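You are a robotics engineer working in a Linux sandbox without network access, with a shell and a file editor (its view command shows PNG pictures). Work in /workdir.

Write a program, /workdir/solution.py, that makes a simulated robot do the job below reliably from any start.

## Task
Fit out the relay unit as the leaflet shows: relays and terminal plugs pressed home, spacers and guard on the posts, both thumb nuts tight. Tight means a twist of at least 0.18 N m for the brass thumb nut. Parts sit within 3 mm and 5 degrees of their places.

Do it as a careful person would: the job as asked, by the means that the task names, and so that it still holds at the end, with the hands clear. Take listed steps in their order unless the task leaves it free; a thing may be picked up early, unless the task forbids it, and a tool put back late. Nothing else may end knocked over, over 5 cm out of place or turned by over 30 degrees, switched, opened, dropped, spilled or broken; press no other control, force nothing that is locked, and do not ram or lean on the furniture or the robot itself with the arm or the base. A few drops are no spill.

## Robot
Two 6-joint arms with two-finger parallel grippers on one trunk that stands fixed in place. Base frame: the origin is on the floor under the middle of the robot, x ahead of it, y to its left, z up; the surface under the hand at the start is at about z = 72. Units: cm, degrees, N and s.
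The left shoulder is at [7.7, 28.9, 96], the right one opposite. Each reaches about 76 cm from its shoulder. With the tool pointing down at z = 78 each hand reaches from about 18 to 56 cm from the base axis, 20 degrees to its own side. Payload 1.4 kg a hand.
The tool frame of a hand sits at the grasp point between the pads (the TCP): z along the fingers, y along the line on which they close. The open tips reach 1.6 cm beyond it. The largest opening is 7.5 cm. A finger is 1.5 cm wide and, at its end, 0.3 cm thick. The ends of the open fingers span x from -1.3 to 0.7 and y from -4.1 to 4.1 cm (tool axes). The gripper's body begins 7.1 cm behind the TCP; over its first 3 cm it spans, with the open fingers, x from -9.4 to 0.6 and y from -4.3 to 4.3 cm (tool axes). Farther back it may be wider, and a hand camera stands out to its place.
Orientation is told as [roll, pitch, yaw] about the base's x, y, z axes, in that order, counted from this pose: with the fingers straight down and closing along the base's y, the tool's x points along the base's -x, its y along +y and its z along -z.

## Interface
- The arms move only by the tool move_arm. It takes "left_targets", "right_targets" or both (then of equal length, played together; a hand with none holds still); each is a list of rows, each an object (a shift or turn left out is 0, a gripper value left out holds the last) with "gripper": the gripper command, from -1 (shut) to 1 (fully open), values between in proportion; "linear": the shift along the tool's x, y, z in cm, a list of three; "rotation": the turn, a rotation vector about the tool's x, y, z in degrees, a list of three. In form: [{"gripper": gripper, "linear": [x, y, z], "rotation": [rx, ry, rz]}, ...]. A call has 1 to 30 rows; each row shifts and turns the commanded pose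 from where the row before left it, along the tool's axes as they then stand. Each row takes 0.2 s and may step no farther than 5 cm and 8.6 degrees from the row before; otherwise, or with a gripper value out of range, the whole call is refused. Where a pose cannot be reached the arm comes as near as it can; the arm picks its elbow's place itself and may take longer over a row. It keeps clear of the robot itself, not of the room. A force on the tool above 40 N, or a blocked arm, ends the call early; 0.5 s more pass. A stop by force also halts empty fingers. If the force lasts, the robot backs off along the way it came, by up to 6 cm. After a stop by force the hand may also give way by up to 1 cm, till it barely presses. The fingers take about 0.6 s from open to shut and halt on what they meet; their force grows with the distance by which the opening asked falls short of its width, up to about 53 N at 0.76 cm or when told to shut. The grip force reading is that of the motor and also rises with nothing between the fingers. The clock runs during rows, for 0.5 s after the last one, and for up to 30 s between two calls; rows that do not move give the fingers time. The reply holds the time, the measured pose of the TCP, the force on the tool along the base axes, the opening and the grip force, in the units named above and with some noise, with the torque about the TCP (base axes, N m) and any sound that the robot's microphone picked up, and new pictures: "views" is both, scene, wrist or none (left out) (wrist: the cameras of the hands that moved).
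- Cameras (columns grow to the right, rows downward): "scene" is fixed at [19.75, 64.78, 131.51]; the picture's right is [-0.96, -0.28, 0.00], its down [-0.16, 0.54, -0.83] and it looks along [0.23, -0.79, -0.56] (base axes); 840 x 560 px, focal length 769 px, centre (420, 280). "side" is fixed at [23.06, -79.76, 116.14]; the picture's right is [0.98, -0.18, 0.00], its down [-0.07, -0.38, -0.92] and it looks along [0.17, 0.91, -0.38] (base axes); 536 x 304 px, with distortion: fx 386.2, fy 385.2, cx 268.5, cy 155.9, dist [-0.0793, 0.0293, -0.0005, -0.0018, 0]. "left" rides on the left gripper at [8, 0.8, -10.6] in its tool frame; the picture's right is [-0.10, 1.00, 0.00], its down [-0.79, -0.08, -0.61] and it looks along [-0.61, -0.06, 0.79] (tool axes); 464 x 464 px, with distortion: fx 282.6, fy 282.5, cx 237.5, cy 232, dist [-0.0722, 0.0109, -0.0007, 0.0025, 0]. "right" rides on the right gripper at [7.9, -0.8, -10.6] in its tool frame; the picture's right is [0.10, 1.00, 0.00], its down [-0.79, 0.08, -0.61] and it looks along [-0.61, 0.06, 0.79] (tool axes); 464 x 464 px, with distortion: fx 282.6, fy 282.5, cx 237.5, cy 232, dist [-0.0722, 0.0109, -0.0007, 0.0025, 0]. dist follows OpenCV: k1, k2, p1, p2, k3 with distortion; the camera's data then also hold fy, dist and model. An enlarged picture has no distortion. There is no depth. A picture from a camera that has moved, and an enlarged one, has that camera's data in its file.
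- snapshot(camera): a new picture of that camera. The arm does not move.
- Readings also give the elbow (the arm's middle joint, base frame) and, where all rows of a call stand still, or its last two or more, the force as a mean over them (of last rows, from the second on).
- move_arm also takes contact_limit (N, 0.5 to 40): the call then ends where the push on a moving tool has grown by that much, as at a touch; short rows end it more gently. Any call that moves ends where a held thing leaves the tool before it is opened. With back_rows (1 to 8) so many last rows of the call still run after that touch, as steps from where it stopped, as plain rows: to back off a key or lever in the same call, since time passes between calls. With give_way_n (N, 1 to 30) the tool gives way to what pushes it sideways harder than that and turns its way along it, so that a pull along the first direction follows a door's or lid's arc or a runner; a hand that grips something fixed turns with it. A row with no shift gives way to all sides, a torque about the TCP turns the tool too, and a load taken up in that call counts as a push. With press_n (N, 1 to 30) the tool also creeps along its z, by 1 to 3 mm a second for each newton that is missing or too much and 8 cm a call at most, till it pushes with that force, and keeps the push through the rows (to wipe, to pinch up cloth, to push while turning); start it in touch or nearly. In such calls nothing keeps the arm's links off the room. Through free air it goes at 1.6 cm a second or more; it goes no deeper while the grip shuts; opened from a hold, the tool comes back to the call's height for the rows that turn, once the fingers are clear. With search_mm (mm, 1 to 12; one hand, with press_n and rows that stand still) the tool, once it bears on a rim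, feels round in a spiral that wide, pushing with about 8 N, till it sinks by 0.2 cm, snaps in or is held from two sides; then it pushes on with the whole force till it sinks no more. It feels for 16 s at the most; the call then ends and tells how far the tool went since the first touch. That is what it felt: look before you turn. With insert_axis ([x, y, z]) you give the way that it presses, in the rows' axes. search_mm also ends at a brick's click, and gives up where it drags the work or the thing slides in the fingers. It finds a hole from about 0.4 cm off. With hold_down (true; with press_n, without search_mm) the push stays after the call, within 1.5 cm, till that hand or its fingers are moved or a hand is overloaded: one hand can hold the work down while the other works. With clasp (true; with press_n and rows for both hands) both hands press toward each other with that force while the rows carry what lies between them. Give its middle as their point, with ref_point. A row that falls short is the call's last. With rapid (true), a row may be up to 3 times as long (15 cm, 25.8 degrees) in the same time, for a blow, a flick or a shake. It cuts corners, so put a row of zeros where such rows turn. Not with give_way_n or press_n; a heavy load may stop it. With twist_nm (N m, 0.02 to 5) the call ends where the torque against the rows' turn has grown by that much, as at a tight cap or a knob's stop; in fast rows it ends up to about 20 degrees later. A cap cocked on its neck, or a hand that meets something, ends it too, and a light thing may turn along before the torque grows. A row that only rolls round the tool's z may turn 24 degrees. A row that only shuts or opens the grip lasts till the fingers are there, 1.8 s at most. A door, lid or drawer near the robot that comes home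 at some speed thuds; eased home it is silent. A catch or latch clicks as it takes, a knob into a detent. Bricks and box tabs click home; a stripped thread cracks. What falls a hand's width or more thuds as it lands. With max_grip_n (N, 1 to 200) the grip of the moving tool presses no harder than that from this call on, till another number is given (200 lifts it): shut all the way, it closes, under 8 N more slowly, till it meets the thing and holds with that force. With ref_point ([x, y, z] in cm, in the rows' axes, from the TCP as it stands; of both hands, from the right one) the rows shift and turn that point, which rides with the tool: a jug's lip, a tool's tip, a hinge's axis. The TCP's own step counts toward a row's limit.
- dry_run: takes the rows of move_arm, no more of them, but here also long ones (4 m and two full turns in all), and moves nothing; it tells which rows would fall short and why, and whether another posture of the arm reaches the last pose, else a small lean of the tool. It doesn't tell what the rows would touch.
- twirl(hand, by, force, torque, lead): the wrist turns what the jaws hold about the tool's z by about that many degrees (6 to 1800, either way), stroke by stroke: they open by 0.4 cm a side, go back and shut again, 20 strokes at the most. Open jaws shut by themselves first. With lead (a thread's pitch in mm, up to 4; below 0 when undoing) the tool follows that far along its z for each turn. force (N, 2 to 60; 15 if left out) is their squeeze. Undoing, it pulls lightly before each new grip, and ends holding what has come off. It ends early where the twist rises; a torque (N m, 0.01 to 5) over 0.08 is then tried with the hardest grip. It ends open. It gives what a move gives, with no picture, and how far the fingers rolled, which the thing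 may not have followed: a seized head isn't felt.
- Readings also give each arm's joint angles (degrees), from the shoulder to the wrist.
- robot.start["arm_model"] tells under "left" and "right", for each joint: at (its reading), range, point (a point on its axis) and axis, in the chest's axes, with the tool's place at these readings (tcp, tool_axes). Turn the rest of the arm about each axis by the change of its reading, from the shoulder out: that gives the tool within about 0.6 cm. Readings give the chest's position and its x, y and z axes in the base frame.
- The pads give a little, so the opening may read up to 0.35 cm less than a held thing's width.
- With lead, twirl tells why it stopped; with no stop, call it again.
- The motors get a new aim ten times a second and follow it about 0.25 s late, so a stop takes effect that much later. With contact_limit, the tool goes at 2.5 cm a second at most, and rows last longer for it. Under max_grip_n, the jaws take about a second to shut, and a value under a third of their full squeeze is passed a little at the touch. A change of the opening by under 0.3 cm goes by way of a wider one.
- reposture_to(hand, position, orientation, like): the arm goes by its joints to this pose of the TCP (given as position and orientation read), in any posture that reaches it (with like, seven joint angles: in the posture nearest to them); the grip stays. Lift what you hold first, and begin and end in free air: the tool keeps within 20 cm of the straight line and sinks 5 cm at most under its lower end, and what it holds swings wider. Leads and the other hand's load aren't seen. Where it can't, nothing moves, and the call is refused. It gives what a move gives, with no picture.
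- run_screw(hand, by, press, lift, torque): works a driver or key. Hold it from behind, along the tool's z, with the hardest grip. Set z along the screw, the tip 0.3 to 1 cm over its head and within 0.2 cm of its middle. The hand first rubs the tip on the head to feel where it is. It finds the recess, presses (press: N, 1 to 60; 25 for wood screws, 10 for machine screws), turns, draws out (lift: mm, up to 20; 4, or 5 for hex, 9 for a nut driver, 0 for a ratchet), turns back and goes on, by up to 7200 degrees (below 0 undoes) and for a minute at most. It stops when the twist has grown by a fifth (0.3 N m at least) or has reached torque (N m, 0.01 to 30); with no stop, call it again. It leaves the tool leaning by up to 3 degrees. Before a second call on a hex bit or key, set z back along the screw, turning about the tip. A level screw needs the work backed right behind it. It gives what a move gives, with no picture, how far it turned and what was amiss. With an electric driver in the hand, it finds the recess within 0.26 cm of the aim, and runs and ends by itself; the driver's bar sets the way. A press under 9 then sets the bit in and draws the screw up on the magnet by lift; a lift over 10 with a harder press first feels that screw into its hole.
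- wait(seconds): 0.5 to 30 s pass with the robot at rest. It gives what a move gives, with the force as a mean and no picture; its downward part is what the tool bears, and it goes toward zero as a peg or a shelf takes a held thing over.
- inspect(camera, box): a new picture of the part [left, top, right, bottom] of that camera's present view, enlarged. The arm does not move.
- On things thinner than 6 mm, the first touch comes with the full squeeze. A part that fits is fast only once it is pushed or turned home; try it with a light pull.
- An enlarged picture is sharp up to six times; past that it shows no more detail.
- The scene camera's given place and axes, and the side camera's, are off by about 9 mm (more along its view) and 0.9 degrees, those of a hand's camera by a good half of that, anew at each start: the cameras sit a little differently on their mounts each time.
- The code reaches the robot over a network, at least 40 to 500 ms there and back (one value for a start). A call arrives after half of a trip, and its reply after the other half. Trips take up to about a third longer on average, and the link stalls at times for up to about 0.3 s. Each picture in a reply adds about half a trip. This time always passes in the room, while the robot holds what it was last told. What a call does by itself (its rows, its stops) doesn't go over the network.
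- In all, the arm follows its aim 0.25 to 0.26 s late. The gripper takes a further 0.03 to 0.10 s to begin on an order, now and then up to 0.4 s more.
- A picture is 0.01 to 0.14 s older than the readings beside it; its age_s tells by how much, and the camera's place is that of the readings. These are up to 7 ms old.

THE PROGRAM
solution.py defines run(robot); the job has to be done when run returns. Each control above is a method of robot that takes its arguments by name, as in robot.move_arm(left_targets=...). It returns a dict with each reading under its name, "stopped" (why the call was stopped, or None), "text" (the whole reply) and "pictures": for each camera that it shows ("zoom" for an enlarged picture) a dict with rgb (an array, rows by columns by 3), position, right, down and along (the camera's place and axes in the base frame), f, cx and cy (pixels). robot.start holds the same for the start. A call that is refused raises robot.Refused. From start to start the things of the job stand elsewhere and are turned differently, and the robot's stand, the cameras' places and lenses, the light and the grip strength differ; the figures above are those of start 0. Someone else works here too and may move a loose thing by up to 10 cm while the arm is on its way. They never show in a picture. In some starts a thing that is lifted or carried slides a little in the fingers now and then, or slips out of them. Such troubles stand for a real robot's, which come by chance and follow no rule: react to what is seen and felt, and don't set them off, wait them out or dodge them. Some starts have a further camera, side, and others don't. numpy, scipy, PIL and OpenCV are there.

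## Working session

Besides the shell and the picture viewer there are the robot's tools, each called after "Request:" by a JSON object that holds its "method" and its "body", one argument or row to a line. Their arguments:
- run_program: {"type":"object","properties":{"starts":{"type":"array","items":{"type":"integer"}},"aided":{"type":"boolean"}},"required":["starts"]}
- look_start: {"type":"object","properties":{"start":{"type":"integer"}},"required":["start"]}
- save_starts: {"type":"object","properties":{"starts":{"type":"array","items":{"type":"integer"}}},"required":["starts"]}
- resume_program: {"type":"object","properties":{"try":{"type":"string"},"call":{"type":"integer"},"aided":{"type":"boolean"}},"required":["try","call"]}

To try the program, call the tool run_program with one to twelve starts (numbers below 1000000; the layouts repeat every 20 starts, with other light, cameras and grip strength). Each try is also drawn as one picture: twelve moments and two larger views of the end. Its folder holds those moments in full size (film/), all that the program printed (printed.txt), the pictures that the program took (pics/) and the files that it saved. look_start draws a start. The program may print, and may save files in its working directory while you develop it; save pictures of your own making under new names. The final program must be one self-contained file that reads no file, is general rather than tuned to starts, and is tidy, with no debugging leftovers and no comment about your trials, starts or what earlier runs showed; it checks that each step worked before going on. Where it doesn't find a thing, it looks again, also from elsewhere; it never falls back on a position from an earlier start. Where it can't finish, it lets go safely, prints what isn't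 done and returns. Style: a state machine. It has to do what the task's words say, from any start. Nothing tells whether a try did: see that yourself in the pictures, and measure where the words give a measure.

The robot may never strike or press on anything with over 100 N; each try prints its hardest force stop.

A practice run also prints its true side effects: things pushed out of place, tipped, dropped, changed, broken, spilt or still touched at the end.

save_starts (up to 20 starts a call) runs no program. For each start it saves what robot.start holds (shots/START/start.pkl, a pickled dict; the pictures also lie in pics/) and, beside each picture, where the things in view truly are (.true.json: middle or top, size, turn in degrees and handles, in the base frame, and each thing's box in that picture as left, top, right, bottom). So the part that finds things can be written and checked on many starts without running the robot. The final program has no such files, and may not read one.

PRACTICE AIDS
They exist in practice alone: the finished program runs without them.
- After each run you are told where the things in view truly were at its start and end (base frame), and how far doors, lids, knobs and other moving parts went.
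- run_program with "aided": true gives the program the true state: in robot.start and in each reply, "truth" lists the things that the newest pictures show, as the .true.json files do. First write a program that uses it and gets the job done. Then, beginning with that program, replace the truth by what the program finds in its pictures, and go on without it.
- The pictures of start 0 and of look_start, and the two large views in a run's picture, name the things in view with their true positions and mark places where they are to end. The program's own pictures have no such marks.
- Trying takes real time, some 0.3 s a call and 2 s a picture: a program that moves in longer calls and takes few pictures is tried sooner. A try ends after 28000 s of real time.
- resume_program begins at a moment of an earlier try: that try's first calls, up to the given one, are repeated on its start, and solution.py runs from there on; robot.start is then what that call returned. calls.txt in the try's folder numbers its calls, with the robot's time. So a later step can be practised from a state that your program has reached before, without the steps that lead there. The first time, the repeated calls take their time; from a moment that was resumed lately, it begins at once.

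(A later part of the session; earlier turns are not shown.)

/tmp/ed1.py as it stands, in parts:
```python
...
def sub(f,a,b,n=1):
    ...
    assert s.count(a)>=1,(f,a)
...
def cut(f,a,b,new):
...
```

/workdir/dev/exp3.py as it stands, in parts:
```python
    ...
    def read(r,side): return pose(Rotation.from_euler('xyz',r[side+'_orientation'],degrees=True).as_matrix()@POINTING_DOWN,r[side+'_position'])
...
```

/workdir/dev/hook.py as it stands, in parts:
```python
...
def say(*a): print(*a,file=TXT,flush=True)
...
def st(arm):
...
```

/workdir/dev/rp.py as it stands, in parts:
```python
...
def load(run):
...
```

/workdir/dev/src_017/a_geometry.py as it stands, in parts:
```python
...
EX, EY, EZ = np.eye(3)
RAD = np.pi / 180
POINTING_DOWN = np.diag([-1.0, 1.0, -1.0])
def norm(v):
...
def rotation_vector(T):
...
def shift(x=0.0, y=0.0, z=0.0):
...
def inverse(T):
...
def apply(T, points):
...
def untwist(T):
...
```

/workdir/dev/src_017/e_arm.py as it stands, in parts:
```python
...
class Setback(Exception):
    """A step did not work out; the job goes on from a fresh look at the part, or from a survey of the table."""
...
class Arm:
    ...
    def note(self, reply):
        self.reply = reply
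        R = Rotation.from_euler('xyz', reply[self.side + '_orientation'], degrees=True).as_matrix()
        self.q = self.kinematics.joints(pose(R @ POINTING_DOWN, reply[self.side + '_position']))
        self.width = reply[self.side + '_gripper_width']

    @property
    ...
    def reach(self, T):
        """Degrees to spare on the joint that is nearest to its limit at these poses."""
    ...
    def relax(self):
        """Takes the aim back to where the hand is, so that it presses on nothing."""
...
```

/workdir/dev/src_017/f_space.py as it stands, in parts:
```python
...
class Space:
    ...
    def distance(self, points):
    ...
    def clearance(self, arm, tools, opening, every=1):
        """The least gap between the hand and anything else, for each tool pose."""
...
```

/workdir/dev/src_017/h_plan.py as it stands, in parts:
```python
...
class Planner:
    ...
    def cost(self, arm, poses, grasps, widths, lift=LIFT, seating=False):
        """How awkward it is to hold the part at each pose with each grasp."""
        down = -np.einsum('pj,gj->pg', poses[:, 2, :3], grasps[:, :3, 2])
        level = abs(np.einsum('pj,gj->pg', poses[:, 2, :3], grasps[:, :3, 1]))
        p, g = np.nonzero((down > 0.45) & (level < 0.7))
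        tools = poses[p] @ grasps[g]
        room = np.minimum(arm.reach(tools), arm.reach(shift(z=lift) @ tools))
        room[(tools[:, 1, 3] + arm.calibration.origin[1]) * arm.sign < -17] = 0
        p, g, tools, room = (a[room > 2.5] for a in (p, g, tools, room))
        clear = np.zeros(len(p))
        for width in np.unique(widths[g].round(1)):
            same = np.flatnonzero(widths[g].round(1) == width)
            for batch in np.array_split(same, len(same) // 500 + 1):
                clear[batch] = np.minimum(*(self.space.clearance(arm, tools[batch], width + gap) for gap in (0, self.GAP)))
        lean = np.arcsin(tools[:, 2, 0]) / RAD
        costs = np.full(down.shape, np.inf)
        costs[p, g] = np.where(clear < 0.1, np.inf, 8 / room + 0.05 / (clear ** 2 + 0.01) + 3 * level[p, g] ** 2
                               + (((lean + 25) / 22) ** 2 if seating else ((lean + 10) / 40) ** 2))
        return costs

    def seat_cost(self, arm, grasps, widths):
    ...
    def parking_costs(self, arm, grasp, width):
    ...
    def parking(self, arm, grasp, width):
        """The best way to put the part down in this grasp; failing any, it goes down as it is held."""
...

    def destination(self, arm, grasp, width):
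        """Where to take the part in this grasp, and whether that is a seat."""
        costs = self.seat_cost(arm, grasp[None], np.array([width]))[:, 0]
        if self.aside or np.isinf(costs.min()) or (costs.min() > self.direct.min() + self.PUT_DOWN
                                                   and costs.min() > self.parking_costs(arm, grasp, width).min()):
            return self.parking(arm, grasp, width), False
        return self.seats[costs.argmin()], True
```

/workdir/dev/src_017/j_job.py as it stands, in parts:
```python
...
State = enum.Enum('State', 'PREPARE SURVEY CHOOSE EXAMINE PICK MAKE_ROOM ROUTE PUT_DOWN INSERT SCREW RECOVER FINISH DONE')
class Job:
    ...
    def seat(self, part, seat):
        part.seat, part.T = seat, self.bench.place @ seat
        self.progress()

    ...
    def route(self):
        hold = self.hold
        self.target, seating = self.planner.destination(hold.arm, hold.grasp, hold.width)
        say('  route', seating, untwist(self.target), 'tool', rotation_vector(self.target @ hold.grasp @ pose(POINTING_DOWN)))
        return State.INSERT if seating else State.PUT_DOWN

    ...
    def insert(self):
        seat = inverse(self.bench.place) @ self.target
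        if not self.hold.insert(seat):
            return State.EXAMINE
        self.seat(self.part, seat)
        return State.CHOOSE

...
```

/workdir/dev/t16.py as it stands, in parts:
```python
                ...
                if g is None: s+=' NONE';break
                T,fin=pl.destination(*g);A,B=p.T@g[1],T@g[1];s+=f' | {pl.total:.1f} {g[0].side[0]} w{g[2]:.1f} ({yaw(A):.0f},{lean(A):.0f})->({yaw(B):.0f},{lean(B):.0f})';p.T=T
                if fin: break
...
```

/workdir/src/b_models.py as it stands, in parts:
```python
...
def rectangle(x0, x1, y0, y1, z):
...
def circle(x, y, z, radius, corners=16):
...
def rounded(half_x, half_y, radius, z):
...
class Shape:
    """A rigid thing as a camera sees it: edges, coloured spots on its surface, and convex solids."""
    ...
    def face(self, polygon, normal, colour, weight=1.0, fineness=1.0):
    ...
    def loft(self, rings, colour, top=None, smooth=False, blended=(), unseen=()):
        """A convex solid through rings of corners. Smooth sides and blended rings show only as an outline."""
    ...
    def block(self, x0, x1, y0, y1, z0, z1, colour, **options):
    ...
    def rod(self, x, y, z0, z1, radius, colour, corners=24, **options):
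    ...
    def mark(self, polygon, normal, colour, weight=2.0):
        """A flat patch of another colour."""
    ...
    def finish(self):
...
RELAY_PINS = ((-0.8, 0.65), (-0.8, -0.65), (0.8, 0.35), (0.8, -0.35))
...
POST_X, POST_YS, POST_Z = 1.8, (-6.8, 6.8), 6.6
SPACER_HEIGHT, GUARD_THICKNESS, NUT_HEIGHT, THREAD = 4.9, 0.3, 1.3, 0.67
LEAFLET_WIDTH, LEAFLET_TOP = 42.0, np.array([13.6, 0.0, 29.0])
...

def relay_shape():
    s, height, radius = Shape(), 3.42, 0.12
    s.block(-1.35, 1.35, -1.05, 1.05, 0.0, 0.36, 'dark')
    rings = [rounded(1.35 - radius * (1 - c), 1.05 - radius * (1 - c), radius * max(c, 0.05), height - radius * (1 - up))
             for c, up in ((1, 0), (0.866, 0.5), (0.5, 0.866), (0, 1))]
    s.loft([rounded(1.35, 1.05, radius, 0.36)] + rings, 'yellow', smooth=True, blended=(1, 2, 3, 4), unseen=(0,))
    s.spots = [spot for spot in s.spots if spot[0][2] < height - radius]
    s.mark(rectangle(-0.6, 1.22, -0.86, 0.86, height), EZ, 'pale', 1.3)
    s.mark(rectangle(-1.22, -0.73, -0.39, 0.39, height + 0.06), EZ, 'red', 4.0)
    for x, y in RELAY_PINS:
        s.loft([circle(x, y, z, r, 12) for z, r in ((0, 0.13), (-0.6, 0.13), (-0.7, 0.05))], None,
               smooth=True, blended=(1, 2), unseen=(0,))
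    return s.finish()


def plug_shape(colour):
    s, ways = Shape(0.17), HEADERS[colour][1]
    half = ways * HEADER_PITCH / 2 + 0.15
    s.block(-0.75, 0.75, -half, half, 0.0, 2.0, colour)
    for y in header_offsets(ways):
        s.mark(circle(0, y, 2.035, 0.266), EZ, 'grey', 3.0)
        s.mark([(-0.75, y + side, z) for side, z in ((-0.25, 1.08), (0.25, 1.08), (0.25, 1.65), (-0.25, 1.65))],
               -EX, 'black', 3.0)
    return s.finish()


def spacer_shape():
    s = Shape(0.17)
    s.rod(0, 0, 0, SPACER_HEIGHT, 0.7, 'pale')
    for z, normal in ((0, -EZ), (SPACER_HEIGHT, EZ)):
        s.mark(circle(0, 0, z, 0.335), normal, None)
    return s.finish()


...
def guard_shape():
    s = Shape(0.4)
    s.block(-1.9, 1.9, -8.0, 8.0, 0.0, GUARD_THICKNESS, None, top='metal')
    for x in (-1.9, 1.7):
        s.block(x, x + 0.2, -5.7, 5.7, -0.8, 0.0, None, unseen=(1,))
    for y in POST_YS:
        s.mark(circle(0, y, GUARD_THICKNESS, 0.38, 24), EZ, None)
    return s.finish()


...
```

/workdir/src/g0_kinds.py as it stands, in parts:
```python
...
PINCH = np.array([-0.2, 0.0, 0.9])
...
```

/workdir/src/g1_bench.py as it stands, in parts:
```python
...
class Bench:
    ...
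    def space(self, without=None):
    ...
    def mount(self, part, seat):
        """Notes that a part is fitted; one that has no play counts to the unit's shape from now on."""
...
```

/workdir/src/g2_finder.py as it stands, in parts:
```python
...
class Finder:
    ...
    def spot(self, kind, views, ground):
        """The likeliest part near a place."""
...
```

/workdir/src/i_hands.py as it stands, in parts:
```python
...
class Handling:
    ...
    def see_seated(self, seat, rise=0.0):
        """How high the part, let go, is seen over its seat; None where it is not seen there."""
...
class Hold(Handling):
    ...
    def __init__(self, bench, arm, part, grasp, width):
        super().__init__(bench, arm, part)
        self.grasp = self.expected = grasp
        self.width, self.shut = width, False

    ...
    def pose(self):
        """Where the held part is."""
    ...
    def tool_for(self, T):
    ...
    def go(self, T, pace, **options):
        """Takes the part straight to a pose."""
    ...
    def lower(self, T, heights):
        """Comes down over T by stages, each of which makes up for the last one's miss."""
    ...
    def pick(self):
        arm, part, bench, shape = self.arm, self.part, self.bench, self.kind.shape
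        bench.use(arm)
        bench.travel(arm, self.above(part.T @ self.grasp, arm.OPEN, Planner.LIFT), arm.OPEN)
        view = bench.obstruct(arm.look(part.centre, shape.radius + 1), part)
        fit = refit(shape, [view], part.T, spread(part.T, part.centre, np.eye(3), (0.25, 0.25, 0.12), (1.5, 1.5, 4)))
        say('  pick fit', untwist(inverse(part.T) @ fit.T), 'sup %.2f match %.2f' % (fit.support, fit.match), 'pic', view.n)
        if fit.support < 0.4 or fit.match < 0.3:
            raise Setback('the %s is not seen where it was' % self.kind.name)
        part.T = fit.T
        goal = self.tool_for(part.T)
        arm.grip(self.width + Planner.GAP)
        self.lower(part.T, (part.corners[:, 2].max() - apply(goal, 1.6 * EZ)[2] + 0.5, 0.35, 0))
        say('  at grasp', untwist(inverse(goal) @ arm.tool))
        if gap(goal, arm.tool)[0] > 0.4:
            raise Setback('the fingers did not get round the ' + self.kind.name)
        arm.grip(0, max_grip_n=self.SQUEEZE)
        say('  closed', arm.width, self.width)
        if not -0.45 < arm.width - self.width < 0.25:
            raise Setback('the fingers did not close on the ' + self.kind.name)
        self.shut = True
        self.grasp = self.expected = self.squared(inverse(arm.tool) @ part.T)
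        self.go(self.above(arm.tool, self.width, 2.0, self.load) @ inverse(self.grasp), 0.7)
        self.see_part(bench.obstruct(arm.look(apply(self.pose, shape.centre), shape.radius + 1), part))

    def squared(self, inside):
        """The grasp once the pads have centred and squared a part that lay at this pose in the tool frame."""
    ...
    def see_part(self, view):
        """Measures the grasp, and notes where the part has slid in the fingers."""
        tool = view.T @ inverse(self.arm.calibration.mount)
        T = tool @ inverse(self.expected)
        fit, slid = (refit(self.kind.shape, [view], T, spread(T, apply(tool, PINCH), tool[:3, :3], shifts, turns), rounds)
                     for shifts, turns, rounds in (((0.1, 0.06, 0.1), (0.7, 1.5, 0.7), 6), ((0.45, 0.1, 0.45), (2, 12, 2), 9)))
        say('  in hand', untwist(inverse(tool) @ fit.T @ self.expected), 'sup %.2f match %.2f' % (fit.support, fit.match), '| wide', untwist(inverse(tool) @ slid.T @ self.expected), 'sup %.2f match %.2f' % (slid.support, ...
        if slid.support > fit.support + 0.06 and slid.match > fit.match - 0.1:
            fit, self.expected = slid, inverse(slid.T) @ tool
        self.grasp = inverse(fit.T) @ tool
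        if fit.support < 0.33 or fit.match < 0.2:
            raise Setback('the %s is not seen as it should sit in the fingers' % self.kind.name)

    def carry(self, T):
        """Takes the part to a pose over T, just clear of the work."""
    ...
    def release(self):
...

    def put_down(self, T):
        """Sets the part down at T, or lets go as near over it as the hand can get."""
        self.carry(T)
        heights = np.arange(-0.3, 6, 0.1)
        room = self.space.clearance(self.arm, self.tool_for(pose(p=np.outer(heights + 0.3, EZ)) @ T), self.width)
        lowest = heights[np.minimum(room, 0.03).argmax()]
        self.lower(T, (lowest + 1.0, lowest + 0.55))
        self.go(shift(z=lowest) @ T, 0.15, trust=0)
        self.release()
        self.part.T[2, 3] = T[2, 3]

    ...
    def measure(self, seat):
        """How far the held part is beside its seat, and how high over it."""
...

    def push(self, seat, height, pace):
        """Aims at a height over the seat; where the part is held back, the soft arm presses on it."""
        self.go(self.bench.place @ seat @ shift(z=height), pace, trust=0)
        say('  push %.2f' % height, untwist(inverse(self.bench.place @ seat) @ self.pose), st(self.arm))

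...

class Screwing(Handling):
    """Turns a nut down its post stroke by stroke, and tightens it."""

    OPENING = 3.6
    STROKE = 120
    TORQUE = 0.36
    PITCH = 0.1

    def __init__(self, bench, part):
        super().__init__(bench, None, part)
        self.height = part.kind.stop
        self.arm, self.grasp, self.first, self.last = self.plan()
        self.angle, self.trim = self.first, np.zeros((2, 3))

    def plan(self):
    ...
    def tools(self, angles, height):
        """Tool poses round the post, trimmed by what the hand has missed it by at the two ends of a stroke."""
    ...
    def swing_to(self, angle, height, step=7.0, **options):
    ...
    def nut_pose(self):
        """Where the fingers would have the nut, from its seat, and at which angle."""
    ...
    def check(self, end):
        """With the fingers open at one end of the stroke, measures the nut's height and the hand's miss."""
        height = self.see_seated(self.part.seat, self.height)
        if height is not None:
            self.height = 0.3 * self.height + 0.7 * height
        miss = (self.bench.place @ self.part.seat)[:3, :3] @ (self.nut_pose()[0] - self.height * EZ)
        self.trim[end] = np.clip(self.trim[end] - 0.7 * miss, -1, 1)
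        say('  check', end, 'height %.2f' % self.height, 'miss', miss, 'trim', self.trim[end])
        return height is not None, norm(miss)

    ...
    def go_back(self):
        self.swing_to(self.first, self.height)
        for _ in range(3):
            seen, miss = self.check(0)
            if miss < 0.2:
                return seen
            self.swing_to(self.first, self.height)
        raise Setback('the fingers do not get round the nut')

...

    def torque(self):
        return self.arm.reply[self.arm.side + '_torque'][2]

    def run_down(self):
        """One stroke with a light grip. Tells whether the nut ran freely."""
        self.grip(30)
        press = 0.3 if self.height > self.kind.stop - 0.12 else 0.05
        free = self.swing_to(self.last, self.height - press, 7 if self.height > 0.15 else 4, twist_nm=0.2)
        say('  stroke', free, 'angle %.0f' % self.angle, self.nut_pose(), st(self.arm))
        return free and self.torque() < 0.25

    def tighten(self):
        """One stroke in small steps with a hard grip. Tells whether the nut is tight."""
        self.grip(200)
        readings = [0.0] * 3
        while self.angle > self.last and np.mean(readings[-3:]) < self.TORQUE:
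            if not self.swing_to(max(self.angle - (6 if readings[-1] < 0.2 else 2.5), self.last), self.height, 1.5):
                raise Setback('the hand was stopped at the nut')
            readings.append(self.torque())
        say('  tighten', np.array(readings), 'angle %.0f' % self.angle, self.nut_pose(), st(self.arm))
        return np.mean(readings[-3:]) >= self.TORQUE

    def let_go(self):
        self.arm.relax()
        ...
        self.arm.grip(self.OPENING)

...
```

```bash
cd /workdir; cat > /tmp/e.py <<'E'
exec(open('/tmp/ed1.py').read())
f='b_models.py'
sub(f,"SPACER_HEIGHT, GUARD_THICKNESS, NUT_HEIGHT, THREAD = 4.9, 0.3, 1.3, 0.67","SPACER_HEIGHT, GUARD_THICKNESS, NUT_HEIGHT, THREAD = 4.9, 0.35, 1.3, 0.62")
cut(f,"def relay_shape","def plug_shape",'''def relay_shape():
    s, height, radius = Shape(), 3.375, 0.14
    s.block(-1.33, 1.33, -1.03, 1.03, 0.0, 0.417, 'dark')
    rings = [rounded(1.35 - radius * (1 - c), 1.05 - radius * (1 - c), radius * max(c, 0.05), height - radius * (1 - up))
             for c, up in ((1, 0), (0.866, 0.5), (0.5, 0.866), (0, 1))]
    s.loft([rounded(1.35, 1.05, radius, 0.417)] + rings, 'yellow', smooth=True, blended=(1, 2, 3, 4), unseen=(0,))
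    s.spots = [spot for spot in s.spots if spot[0][2] < height - radius]
    s.mark(rectangle(-0.5, 1.27, -0.852, 0.852, height), EZ, 'pale', 1.3)
    s.block(-1.137, -0.697, -0.394, 0.394, height, height + 0.085, None)
    s.face(rectangle(-1.137, -0.697, -0.394, 0.394, height + 0.085), EZ, 'red', 4.0, 2)
    for x, y in RELAY_PINS:
        s.loft([circle(x, y, z, r, 12) for z, r in ((0, 0.14), (-0.6, 0.14), (-0.72, 0.04))], None,
               smooth=True, blended=(1, 2), unseen=(0,))
    return s.finish()


''')
sub(f,"s.rod(0, 0, 0, SPACER_HEIGHT, 0.7, 'pale')","s.rod(0, 0, 0, SPACER_HEIGHT, 0.712, 'pale')")
sub(f,"""(SPACER_HEIGHT, EZ)):
        s.mark(circle(0, 0, z, 0.335)""","""(SPACER_HEIGHT, EZ)):
        s.mark(circle(0, 0, z, 0.347)""")
sub(f,"""    s.block(-1.9, 1.9, -8.0, 8.0, 0.0, GUARD_THICKNESS, None, top='metal')
    for x in (-1.9, 1.7):
        s.block(x, x + 0.2, -5.7, 5.7, -0.8, 0.0, None, unseen=(1,))""","""    s.block(-1.88, 1.88, -7.985, 7.985, 0.0, GUARD_THICKNESS, None, top='metal')
    for x in (-1.88, 1.73):
        s.block(x, x + 0.15, -5.8, 5.8, -0.74, 0.0, None, unseen=(1,))""")
sub(f,"GUARD_THICKNESS, 0.38, 24","GUARD_THICKNESS, 0.375, 24")

f='h_plan.py'
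sub(f,"""        lean = np.arcsin(tools[:, 2, 0]) / RAD
""","""        lean = np.arcsin(tools[:, 2, 0]) / RAD
        sight = apply(tools, np.linspace(PINCH, arm.calibration.mount[:3, 3], 14)[4:])
        blind = np.maximum(1 - self.space.distance(sight).min(-1), 0)
""")
sub(f,"""                               + (((lean + 25) / 22) ** 2 if seating else ((lean + 10) / 40) ** 2))
""","""                               + (((lean + 18) / 20) ** 2 + (np.maximum(abs(lean) - 32, 0) / 7) ** 2 + 2 * blind
                                  if seating else ((lean + 10) / 40) ** 2 + blind))
""")
cut(f,"    def destination",None,'''    def destination(self, arm, grasp, width):
        """Where to take the part in this grasp. For a seat, also the symmetry by which the part will lie turned on it."""
        costs = self.seat_cost(arm, grasp[None], np.array([width]))[:, 0]
        if self.aside or np.isinf(costs.min()) or (costs.min() > self.direct.min() + self.PUT_DOWN
                                                   and costs.min() > self.parking_costs(arm, grasp, width).min()):
            return self.parking(arm, grasp, width), None
        seat, symmetry = divmod(costs.argmin(), len(self.kind.symmetries))
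        return self.seats[seat * len(self.kind.symmetries)], self.kind.symmetries[symmetry]
''')
f='j_job.py'
cut(f,"        self.target, seating = self","    def put_down","""        self.target, symmetry = self.planner.destination(hold.arm, hold.grasp, hold.width)
        if symmetry is not None:
            hold.grasp, hold.expected = symmetry @ hold.grasp, symmetry @ hold.expected
        say('  route', symmetry is not None, untwist(self.target), 'tool', rotation_vector(self.target @ hold.grasp @ pose(POINTING_DOWN)))
        return State.PUT_DOWN if symmetry is None else State.INSERT

""")
sub(f,"""        part.seat, part.T = seat, self.bench.place @ seat
""","""        self.bench.mount(part, seat)
""")
f='i_hands.py'
sub(f,"(0.25, 0.25, 0.12), (1.5, 1.5, 4)","(0.25, 0.25, 0.15), (1.5, 1.5, 4)")
sub(f,"((0.45, 0.1, 0.45), (2, 12, 2), 9)","((0.45, 0.06, 0.45), (0.7, 12, 0.7), 9)")
sub(f,"fit, self.expected = slid, inverse(slid.T) @ tool","fit, self.expected = slid, self.squared(inverse(tool) @ slid.T)")
cut(f,"    def push(self","class Screwing",'''    def push(self, aim, height, pace):
        """Aims at a height over a pose on the unit; where the part is held back, the soft arm presses on it."""
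        self.go(self.bench.place @ aim @ shift(z=height), pace, trust=0)
        self.depth = height
        self.part.fast = self.kind.snaps and (self.part.fast or 'snap' in self.arm.heard or 'click' in self.arm.heard)
        say('  push %.2f' % height, untwist(inverse(self.bench.place @ aim) @ self.pose), st(self.arm))

    def press(self, aim, force):
        """Aims deeper step by step till the part is pressed with that force or snaps in."""
        while not self.part.fast and self.depth > self.kind.stop - 0.4 * force and self.arm.force[2] < force:
            self.push(aim, self.depth - np.clip((force - self.arm.force[2]) / 4, 0.4, 0.9), 0.2)

    def hover(self, seat, aim):
        """Brings the part just over its seat."""
        place, entry = self.bench.place, self.kind.entry
        self.lower(place @ aim, (entry + 0.7, entry + 0.45))
        self.measure(seat)
        tool = self.tool_for(self.bench.place @ seat)
        if self.arm.reach(tool) < 1 or self.space.clearance(self.arm, tool, self.width) < -0.02:
            raise Setback('the %s has slid too far in the fingers' % self.kind.name)
        self.lower(self.bench.place @ aim, [entry + 0.25])

    def press_home(self, seat, aim):
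        """Tells whether the pins give way under a firm touch, and the part then snaps in."""
        self.press(aim, 8)
        beside, height = self.measure(seat)
        if height < self.kind.entry - 0.1:
            self.press(seat @ shift(*beside), 20)
            self.arm.relax()
            self.part.fast = self.measure(seat)[1] < 0.2 or self.part.fast
        return self.part.fast

    def slide_down(self, seat, aim):
        """Lowers the part along its post, as far as it goes."""
        self.push(aim, self.kind.stop - 0.3, 0.3)
        if self.measure(seat)[1] > self.kind.stop + 0.25:
            self.press(aim, 7)

    def insert(self, seat):
        """Touches down where pins and holes most likely meet till they do, takes the part home and lets go."""
        entry = self.kind.entry
        self.carry(self.bench.place @ seat @ shift(z=entry + 0.5))
        self.measure(seat)
        self.lower(self.bench.place @ seat, [entry + 1.0])
        self.measure(seat)
        offsets = np.stack(np.meshgrid(*[np.linspace(-0.45, 0.45, 31)] * 2), -1)
        belief = (1 + (norm(offsets) / 0.24) ** 2) ** -3
        for _ in range(self.PECKS):
            best = offsets.reshape(-1, 2)[cv2.GaussianBlur(belief, (0, 0), 2.5).argmax()]
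            say(' peck', best)
            self.hover(seat, seat @ shift(*best))
            self.push(seat @ shift(*best), entry - 0.8, 0.1)
            beside, height = self.measure(seat)
            if self.kind.snaps:
                if norm(beside) < 0.3 and self.press_home(seat, seat @ shift(*beside)):
                    return self.release()
            elif height < entry - 0.35 and norm(beside) < 0.4:
                self.slide_down(seat, seat @ shift(*beside))
                return self.release()
            belief *= 1 - 0.85 * np.exp(-0.5 * (norm(offsets - beside) / 0.09) ** 2)
            self.arm.relax()
            self.go(shift(z=1.0) @ self.pose, 0.5)
        raise Setback('the %s did not go onto its seat' % self.kind.name)

    def seated(self, seat):
        """Whether the part, let go, is seen on its seat."""
        height = self.see_seated(seat, self.kind.stop)
        self.part.fast = self.kind.snaps and (self.part.fast if height is None else height < 0.25)
        return height is not None and height < self.kind.stop + 0.25


''')
sub(f,"self.width, self.shut = width, False","self.width, self.shut, self.depth = width, False, 0.0")
sub(f,"""        place, entry = self.bench.place, self.kind.entry
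        self.lower(place @ aim,""","""        entry = self.kind.entry
        self.lower(self.bench.place @ aim,""")
sub(f,"self.trim[end] - 0.7 * miss","self.trim[end] - 0.55 * miss")
sub(f,"return height is not None, norm(miss)","return height is not None, norm(miss * (1, 1, 0.7))")
sub(f,"""        for _ in range(3):
            seen, miss = self.check(0)
            if miss < 0.2:""","""        for tolerance in (0.22, 0.22, 0.26, 0.3, 0.35):
            seen, miss = self.check(0)
            if miss < tolerance:""")
cut(f,"    def torque(self)","    def run_down","")
sub(f,"return free and self.torque() < 0.25","return free and self.arm.torque[2] < 0.25")
cut(f,"        readings = [0.0] * 3","    def let_go",'''        readings, tight = [0.0] * 8, False
        while self.angle > self.last and not tight:
            if not self.swing_to(max(self.angle - (6 if readings[-1] < 0.2 else 2.5), self.last), self.height, 1.5):
                raise Setback('the hand was stopped at the nut')
            readings.append(self.arm.torque[2])
            tight = np.mean(readings[-3:]) >= self.TORQUE or np.mean(readings[-8:]) >= self.LASTING_TORQUE
        say('  tighten', np.array(readings[8:]), 'angle %.0f' % self.angle, self.nut_pose(), st(self.arm))
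        return tight

''')
sub(f,"    TORQUE = 0.36\n","    TORQUE, LASTING_TORQUE = 0.36, 0.3\n")
f='j_job.py'
sub(f,"""        if not self.hold.insert(seat):
""","""        self.hold.insert(seat)
        if not self.hold.seated(seat):
""")
f='e_arm.py'
sub(f,"""        self.width = reply[self.side + '_gripper_width']
""","""        self.width, self.force, self.torque = (reply[self.side + name] for name in ('_gripper_width', '_ft_force', '_torque'))
""")
E
python3 /tmp/e.py; python3 dev/build.py; cd dev; sed -i 's/T,fin=pl.destination(\*g);A,B=p.T@g\[1\],T@g\[1\]/T,S=pl.destination(*g);fin=S is not None;A,B=p.T@g[1],T@(S if fin else np.eye(4))@g[1]/' t16.py; (python3 t16.py 0 1 8 > a.txt & python3 t16.py 5 6 14 > b.txt; wait); cat a.txt b.txt | cut -c1-200
```

```text
[864, 648, 648, 648, 2592, 216, 1296]
layout 0
relay [-9.90 10.80 1.04] tilt 0: | 3.3 l w2.7 (74,30)->(-90,30) 0.2s
relay [-8.10 21.60 0.14] tilt 0: | 5.2 l w2.7 (-77,10)->(30,10) at [-14.17 13.14] | 0.9 r w2.7 (30,20)->(90,20) 2.3s
relay [1.30 -17.40 1.04] tilt 0: | 2.4 r w2.7 (59,30)->(90,30) 0.1s
orange plug [-18.50 -21.70 -0.96] tilt 0: | 6.1 r w1.5 (13,0)->(-60,0) at [0.83 -15.86] | 1.0 r w2.0 (30,20)->(-0,20) 2.2s
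green plug [3.50 -28.10 -0.96] tilt 0: | 0.9 r w2.9 (29,20)->(-0,20) 0.1s
blue plug [-16.80 -9.80 -0.06] tilt 0: | 4.7 r w3.8 (153,10)->(-0,10) 0.1s
spacer [8.70 18.10 0.44] tilt 0: | 5.7 l w1.4 (-2,20)->(-60,20) at [-14.17 13.14] | 1.2 r w1.4 (60,20)->(90,20) 5.6s
spacer [-19.80 4.20 -1.36] tilt 90: | 14.9 l w1.4 (-2,-0)->(-120,-0) at [-15.40 11.02] | 9.0 l w1.4 (60,-30)->(-60,60) at [-7.17 16.14] | 1.1 l w1.4 (-30,20)->(-90,20) 9.4s
guard [-11.20 -17.00 0.64] tilt 0: | 1.5 r w3.8 (91,20)->(90,20) 0.1s
nut [-13.10 3.70 -0.46] tilt 0: | 1.4 r w2.6 (42,20)->(30,20) 0.5s
nut [-5.70 -22.10 -0.46] tilt 0: | 2.2 r w2.6 (-22,30)->(45,30) 0.4s
layout 1
relay [-16.10 10.30 1.04] tilt 0: | 1.4 l w2.7 (-121,30)->(-90,30) 0.1s
relay [8.90 2.20 -0.96] tilt 90: NONE 1.1s
relay [-0.90 -14.40 1.04] tilt 0: | 2.3 r w2.7 (49,30)->(90,30) 0.1s
orange plug [-19.00 -1.00 -1.26] tilt 90: | 14.6 l w2.0 (14,-0)->(30,-0) at [-13.30 9.64] | 9.2 l w2.0 (-150,-40)->(-90,50) at [-14.17 9.14] | 0.8 l w2.0 (-90,20)->(-0,20) 2.6s
green plug [2.80 13.50 -0.06] tilt 0: | 5.6 l w1.5 (39,10)->(-0,10) at [-14.17 9.14] | 0.9 l w2.9 (-90,20)->(-0,20) 1.3s
blue plug [-5.70 13.70 -0.06] tilt 0: | 1.4 l w3.8 (1,20)->(-0,20) 0.1s
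spacer [-19.60 -7.50 0.44] tilt 0: | 1.1 r w1.4 (87,20)->(90,20) 1.6s
spacer [-17.70 21.20 0.44] tilt 0: | 1.2 l w1.4 (-89,20)->(-90,20) 1.5s
guard [-11.60 -7.10 -0.26] tilt 2: | 2.3 r w3.8 (92,20)->(90,20) 0.1s
nut [9.70 -27.80 -1.36] tilt 0: | 1.5 r w2.6 (29,20)->(30,20) 0.4s
nut [-2.10 -26.30 -1.36] tilt 0: | 2.3 r w2.6 (89,30)->(45,30) 0.4s
layout 8
relay [1.40 14.40 1.04] tilt 0: | 6.3 l w2.1 (-49,20)->(-90,20) at [-14.17 6.14] | 1.7 r w2.1 (90,30)->(-0,30) 2.0s
relay [-12.40 -4.20 1.04] tilt 0: | 3.7 r w2.1 (50,30)->(-0,30) 0.1s
relay [-8.50 7.50 1.04] tilt 0: | 3.9 l w2.7 (6,30)->(-90,30) 0.1s
orange plug [-11.10 1.40 -0.06] tilt 0: | 0.9 l w2.0 (6,20)->(-0,20) 0.1s
green plug [0.00 -25.90 -0.36] tilt 26: | 2.8 r w1.5 (-39,18)->(90,20) 0.1s
blue plug [-19.60 -12.30 -1.26] tilt 90: | 14.8 r w3.8 (-4,10)->(30,10) at [-13.30 -0.36] | 9.4 l w3.8 (-150,-40)->(-60,50) at [-14.17 -0.86] | 1.1 r w1.5 (30,20)->(90,20) 4.2s
spacer [-5.50 -14.80 1.34] tilt 0: | 3.2 r w1.4 (9,30)->(75,30) 1.1s
spacer [-8.00 21.30 0.44] tilt 0: | 3.3 l w1.4 (-47,30)->(-75,30) 1.2s
guard [-11.20 -17.00 0.64] tilt 0: | 6.8 r w3.8 (91,40)->(90,40) 0.1s
nut [7.70 -16.30 -1.16] tilt 19: NONE 2.7s
nut [-15.50 14.10 -0.46] tilt 0: | 1.7 l w2.6 (-67,20)->(-30,20) 0.3s
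[864, 648, 648, 648, 2592, 216, 1296]
layout 5
relay [-2.70 22.20 0.14] tilt 0: | 0.7 l w2.7 (-44,20)->(-90,20) 0.2s
relay [2.80 16.60 1.04] tilt 0: | 1.9 l w2.7 (72,20)->(-90,20) 0.2s
relay [8.70 10.40 0.14] tilt 0: | 1.9 l w2.7 (-10,30)->(-90,30) 0.1s
orange plug [-14.90 4.70 -0.06] tilt 0: | 2.1 l w2.0 (-89,20)->(-0,20) 0.1s
green plug [7.90 -16.40 -0.36] tilt 26: | 8.1 r w1.5 (17,18)->(-30,20) at [-3.17 -21.86] | 1.0 r w2.9 (60,20)->(-0,20) 2.5s
blue plug [-10.90 12.00 -0.06] tilt 0: | 1.7 l w1.5 (51,10)->(-90,10) 0.1s
spacer [-11.00 4.90 1.34] tilt 0: | 1.6 r w1.4 (43,30)->(90,30) 1.9s
spacer [3.00 21.10 0.44] tilt 0: | 1.1 l w1.4 (-0,20)->(-90,20) 1.6s
guard [-10.60 -13.50 0.64] tilt 0: | 2.2 l w3.8 (-86,20)->(-90,20) 0.1s
nut [-3.10 14.50 -0.46] tilt 0: | 1.8 l w2.6 (-7,20)->(-30,20) 0.4s
nut [0.30 -15.80 -0.46] tilt 0: | 2.3 l w2.6 (-55,30)->(-30,30) 0.4s
layout 6
relay [9.60 15.40 -0.66] tilt 90: | 15.5 l w2.1 (2,30)->(-30,30) at [-8.98 4.46] | 9.0 l w2.1 (-30,50)->(-150,-40) at [-11.17 -0.86] | 1.6 r w2.1 (30,30)->(-0,30) 4.8s
relay [-8.50 15.10 1.04] tilt 0: | 7.4 l w2.1 (25,10)->(-90,10) at [-10.17 5.14] | 2.8 r w2.1 (90,20)->(-0,20) 2.4s
relay [1.90 -24.10 1.04] tilt 0: | 7.3 r w2.7 (77,40)->(90,40) 0.1s
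orange plug [-7.90 22.90 -0.96] tilt 90: | 10.1 l w2.0 (55,-30)->(-0,60) at [-11.17 -0.86] | 1.0 r w2.0 (-0,20)->(-0,20) 1.7s
green plug [-13.40 11.80 -0.06] tilt 0: | 0.9 r w2.9 (73,20)->(-0,20) 0.1s
blue plug [-0.10 -18.50 -0.06] tilt 0: | 1.3 r w3.8 (38,20)->(-0,20) 0.1s
spacer [1.70 15.30 1.34] tilt 0: | 4.6 r w1.4 (48,40)->(90,40) 1.0s
spacer [-8.10 10.50 1.34] tilt 0: | 3.8 l w1.4 (-41,30)->(-60,30) 1.1s
guard [-10.70 -13.90 0.64] tilt 0: | 4.3 r w3.8 (84,30)->(90,30) 0.1s
nut [-15.80 3.50 -0.46] tilt 0: | 1.5 r w2.6 (44,20)->(15,20) 0.3s
nut [-17.00 -5.00 -0.46] tilt 0: | 2.1 l w2.6 (-48,30)->(-30,30) 0.3s
layout 14
relay [-18.10 22.30 0.14] tilt 0: | 1.9 r w2.7 (25,30)->(90,30) 0.1s
relay [-9.70 22.70 0.14] tilt 0: | 3.1 r w2.7 (12,30)->(90,30) 0.1s
relay [-10.90 7.60 1.04] tilt 0: | 2.5 r w2.7 (59,30)->(90,30) 0.1s
orange plug [-18.90 11.80 -0.96] tilt 0: | 0.9 r w2.0 (24,20)->(-0,20) 0.1s
green plug [-0.30 -28.30 -0.96] tilt 0: | 0.9 r w2.9 (-6,20)->(-0,20) 0.1s
blue plug [-11.70 -4.70 -0.06] tilt 0: | 1.0 r w1.5 (63,20)->(90,20) 0.1s
spacer [-1.40 15.50 1.34] tilt 0: | 2.0 r w1.4 (24,30)->(90,30) 1.3s
spacer [-10.00 15.60 1.34] tilt 0: | 5.9 l w1.4 (-10,40)->(-75,40) 1.1s
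guard [-11.80 -16.80 0.64] tilt 0: | 2.1 r w3.8 (87,30)->(90,30) 0.1s
nut [-18.50 -10.00 -1.36] tilt 0: | 1.5 r w2.6 (-8,20)->(15,20) 0.5s
nut [2.60 -20.50 -0.46] tilt 0: | 2.1 r w2.6 (12,30)->(30,30) 0.3s
```

```bash
cd /workdir/dev; cat truth.py; python3 - <<'E'
import cv2,glob,json,numpy as np
ims=[]
for n in (1,8):
    for cam in ('scene','side'):
        f=glob.glob(f'../shots/{n}/pics/*{cam}.png')
        if not f: continue
        im=cv2.imread(f[0]);t=json.load(open(f[0].replace('.png','.true.json')));t=t['things'] if isinstance(t,dict) else t
        b=[x for x in t if x['name']=='relay unit'][0]['box'];c=((b[0]+b[2])/2,(b[1]+b[3])/2);s=(b[2]-b[0])+(b[3]-b[1])
        ims.append(cv2.resize(cv2.getRectSubPix(im,(int(s*2.0),int(s*1.4)),c),(750,525),interpolation=cv2.INTER_CUBIC))
while len(ims)<4: ims.append(ims[0]*0)
cv2.imwrite('../view/a.png',np.vstack([np.hstack(ims[:2]),np.hstack(ims[2:4])]))
E
```

```text
def truth_things(n):
    import json,glob
    out={}
    for f in glob.glob(f'/workdir/shots/{n%20}/pics/*.true.json'):
        d=json.load(open(f))
        for t in [v for v in d.values() if isinstance(v,list) and v and isinstance(v[0],dict)][0]: out[t['name'],tuple(t['centre'])]=t
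    return list(out.values())
KNAME={'yellow relay':'relay','orange terminal plug':'orange plug','green terminal plug':'green plug','blue terminal plug':'blue plug','white spacer':'spacer','relay guard':'guard','brass thumb nut':'nut'}
def truth_parts(things,kinds):
    U=[t for t in things if t['name']=='relay unit'][0]['centre'];O=np.array([U[0],U[1],73.96]);K={k.name:k for k in kinds};out=[]
    for t in things:
        if t['name'] in KNAME:
            k=K[KNAME[t['name']]];R=rotation(EZ*(t['yaw']+90))@rotation(EY*t['tilt']);c=k.shape.centre
            p=Part(k,pose(R,np.array(t['centre'])-O-R@c));p.tilt=t['tilt'];out.append(p)
    lf=[t for t in things if 'leaflet' in t['name']][0]
    return O,out,pose(p=np.r_[np.array(lf['centre'][:2])-O[:2],TABLE_Z])@turn(EZ,lf['yaw']+90)@shift(x=-6.6)
```

View /workdir/view/a.png

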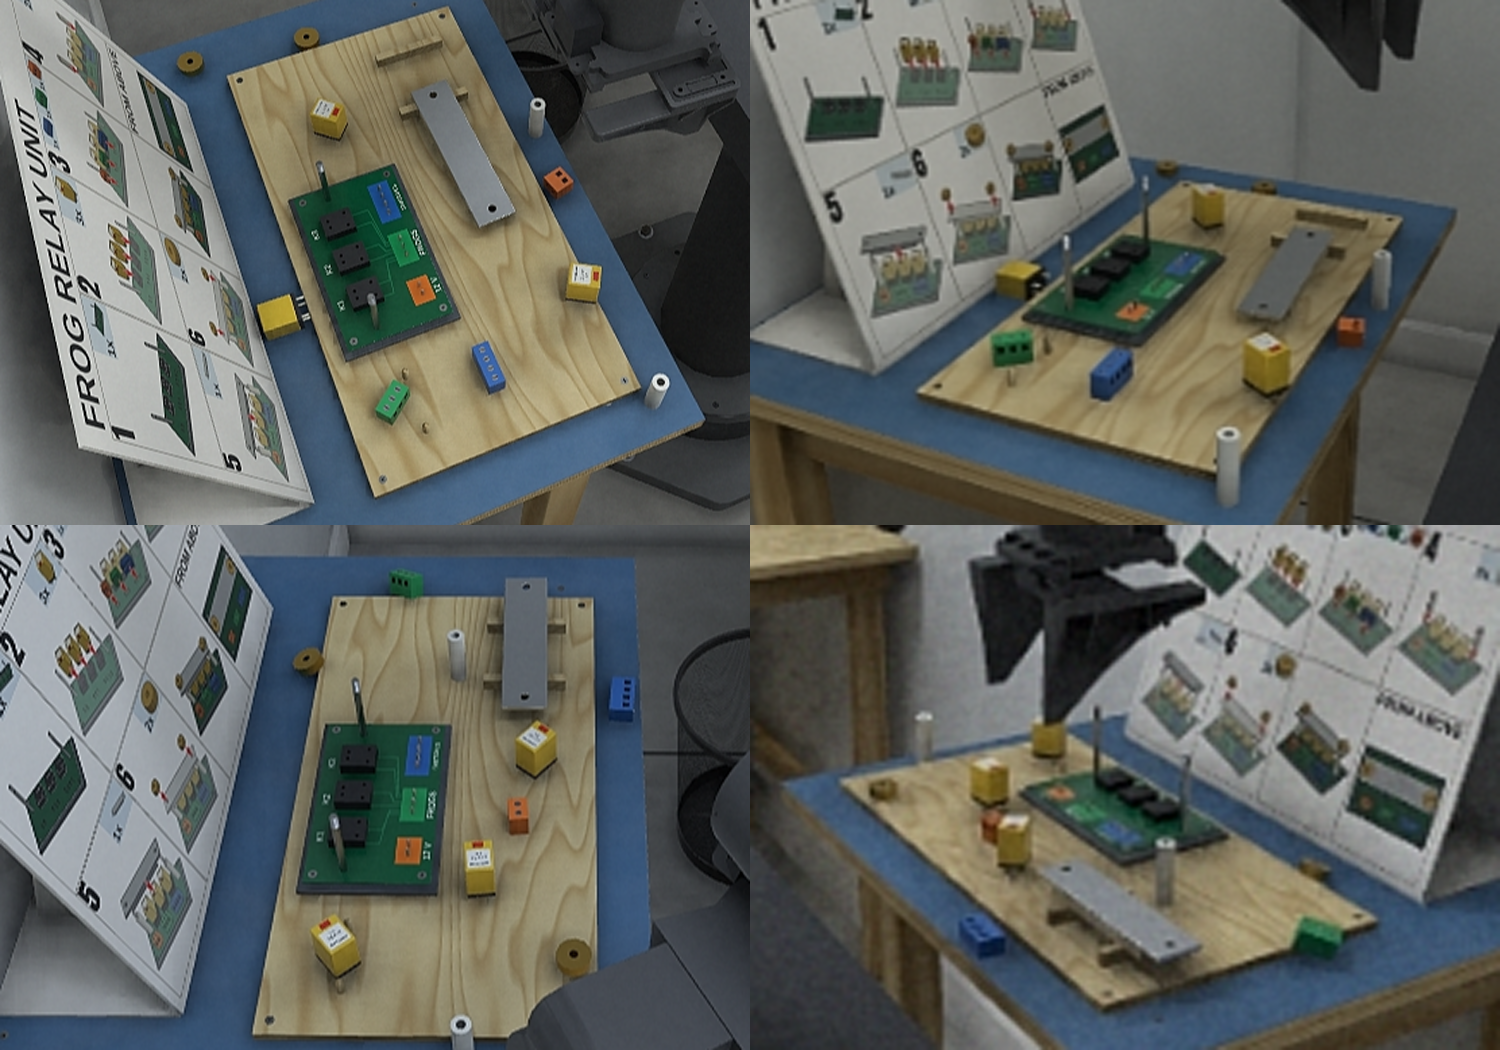

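```bash
cd /workdir; wc -l src/*.py; ls dev; ls runs | tail -5; cat dev/build.py; cat /tmp/ed1.py
```

```text
    99 src/a_geometry.py
   267 src/b_models.py
   288 src/c_vision.py
   157 src/d_kin.py
   128 src/e_arm.py
    83 src/f_space.py
    97 src/g0_kinds.py
   188 src/g1_bench.py
   194 src/g2_finder.py
   106 src/h_plan.py
   396 src/i_hands.py
   206 src/j_job.py
  2209 total
__pycache__
a.txt
arm19.pkl
b.txt
ba.py
brd.py
build.py
cal1.py
cal2.py
cal3.py
cal3b.py
cal4.py
cal5.py
close.pkl
col1.py
core.py
core0.py
dv.py
ef.py
exp1.py
exp2.py
exp3.py
exp4.py
exp5.py
exp6.py
f1.py
f2.py
f3.py
f4.py
g1.py
hook.py
kin.py
main.py
mf.py
mont.py
mounts.pkl
mp.py
mu.py
ortho.py
pk.py
r1.py
r2.py
r3.py
r4.py
r5.py
rb.py
rp.py
sc.py
show.py
src_017
sv.py
t1.py
t10.py
t11.py
t12.py
t13.py
t14.py
t15.py
t16.py
t17.py
t18.py
t19.py
t2.py
t3.py
t4.py
t5.py
t6.py
t7.py
t8.py
t9.py
t9b.py
truth.py
unit.pkl
014_start6
015_start5
016_start5
017_start0
017_start5
import glob,sys,os,re
os.chdir('/workdir')
src=''.join(open(f).read() for f in sorted(glob.glob('src/*.py')))
open('dev/core.py','w').write(src)
if 'final' in sys.argv:
    open('solution.py','w').write(re.sub(r'(?m)^ *say\(.*\n','',src))
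elif len(sys.argv)>1:
    open('solution.py','w').write(src+''.join('\n\n'+open(f).read() for f in sys.argv[1:]))
import re
def sub(f,a,b,n=1):
    s=open('/workdir/src/'+f).read()
    assert s.count(a)>=1,(f,a)
    assert n!=1 or s.count(a)==1,(f,a,s.count(a))
    open('/workdir/src/'+f,'w').write(s.replace(a,b))
def cut(f,a,b,new):
    s=open('/workdir/src/'+f).read()
    i=s.index(a);j=s.index(b,i) if b else len(s)
    open('/workdir/src/'+f,'w').write(s[:i]+new+s[j:])
```

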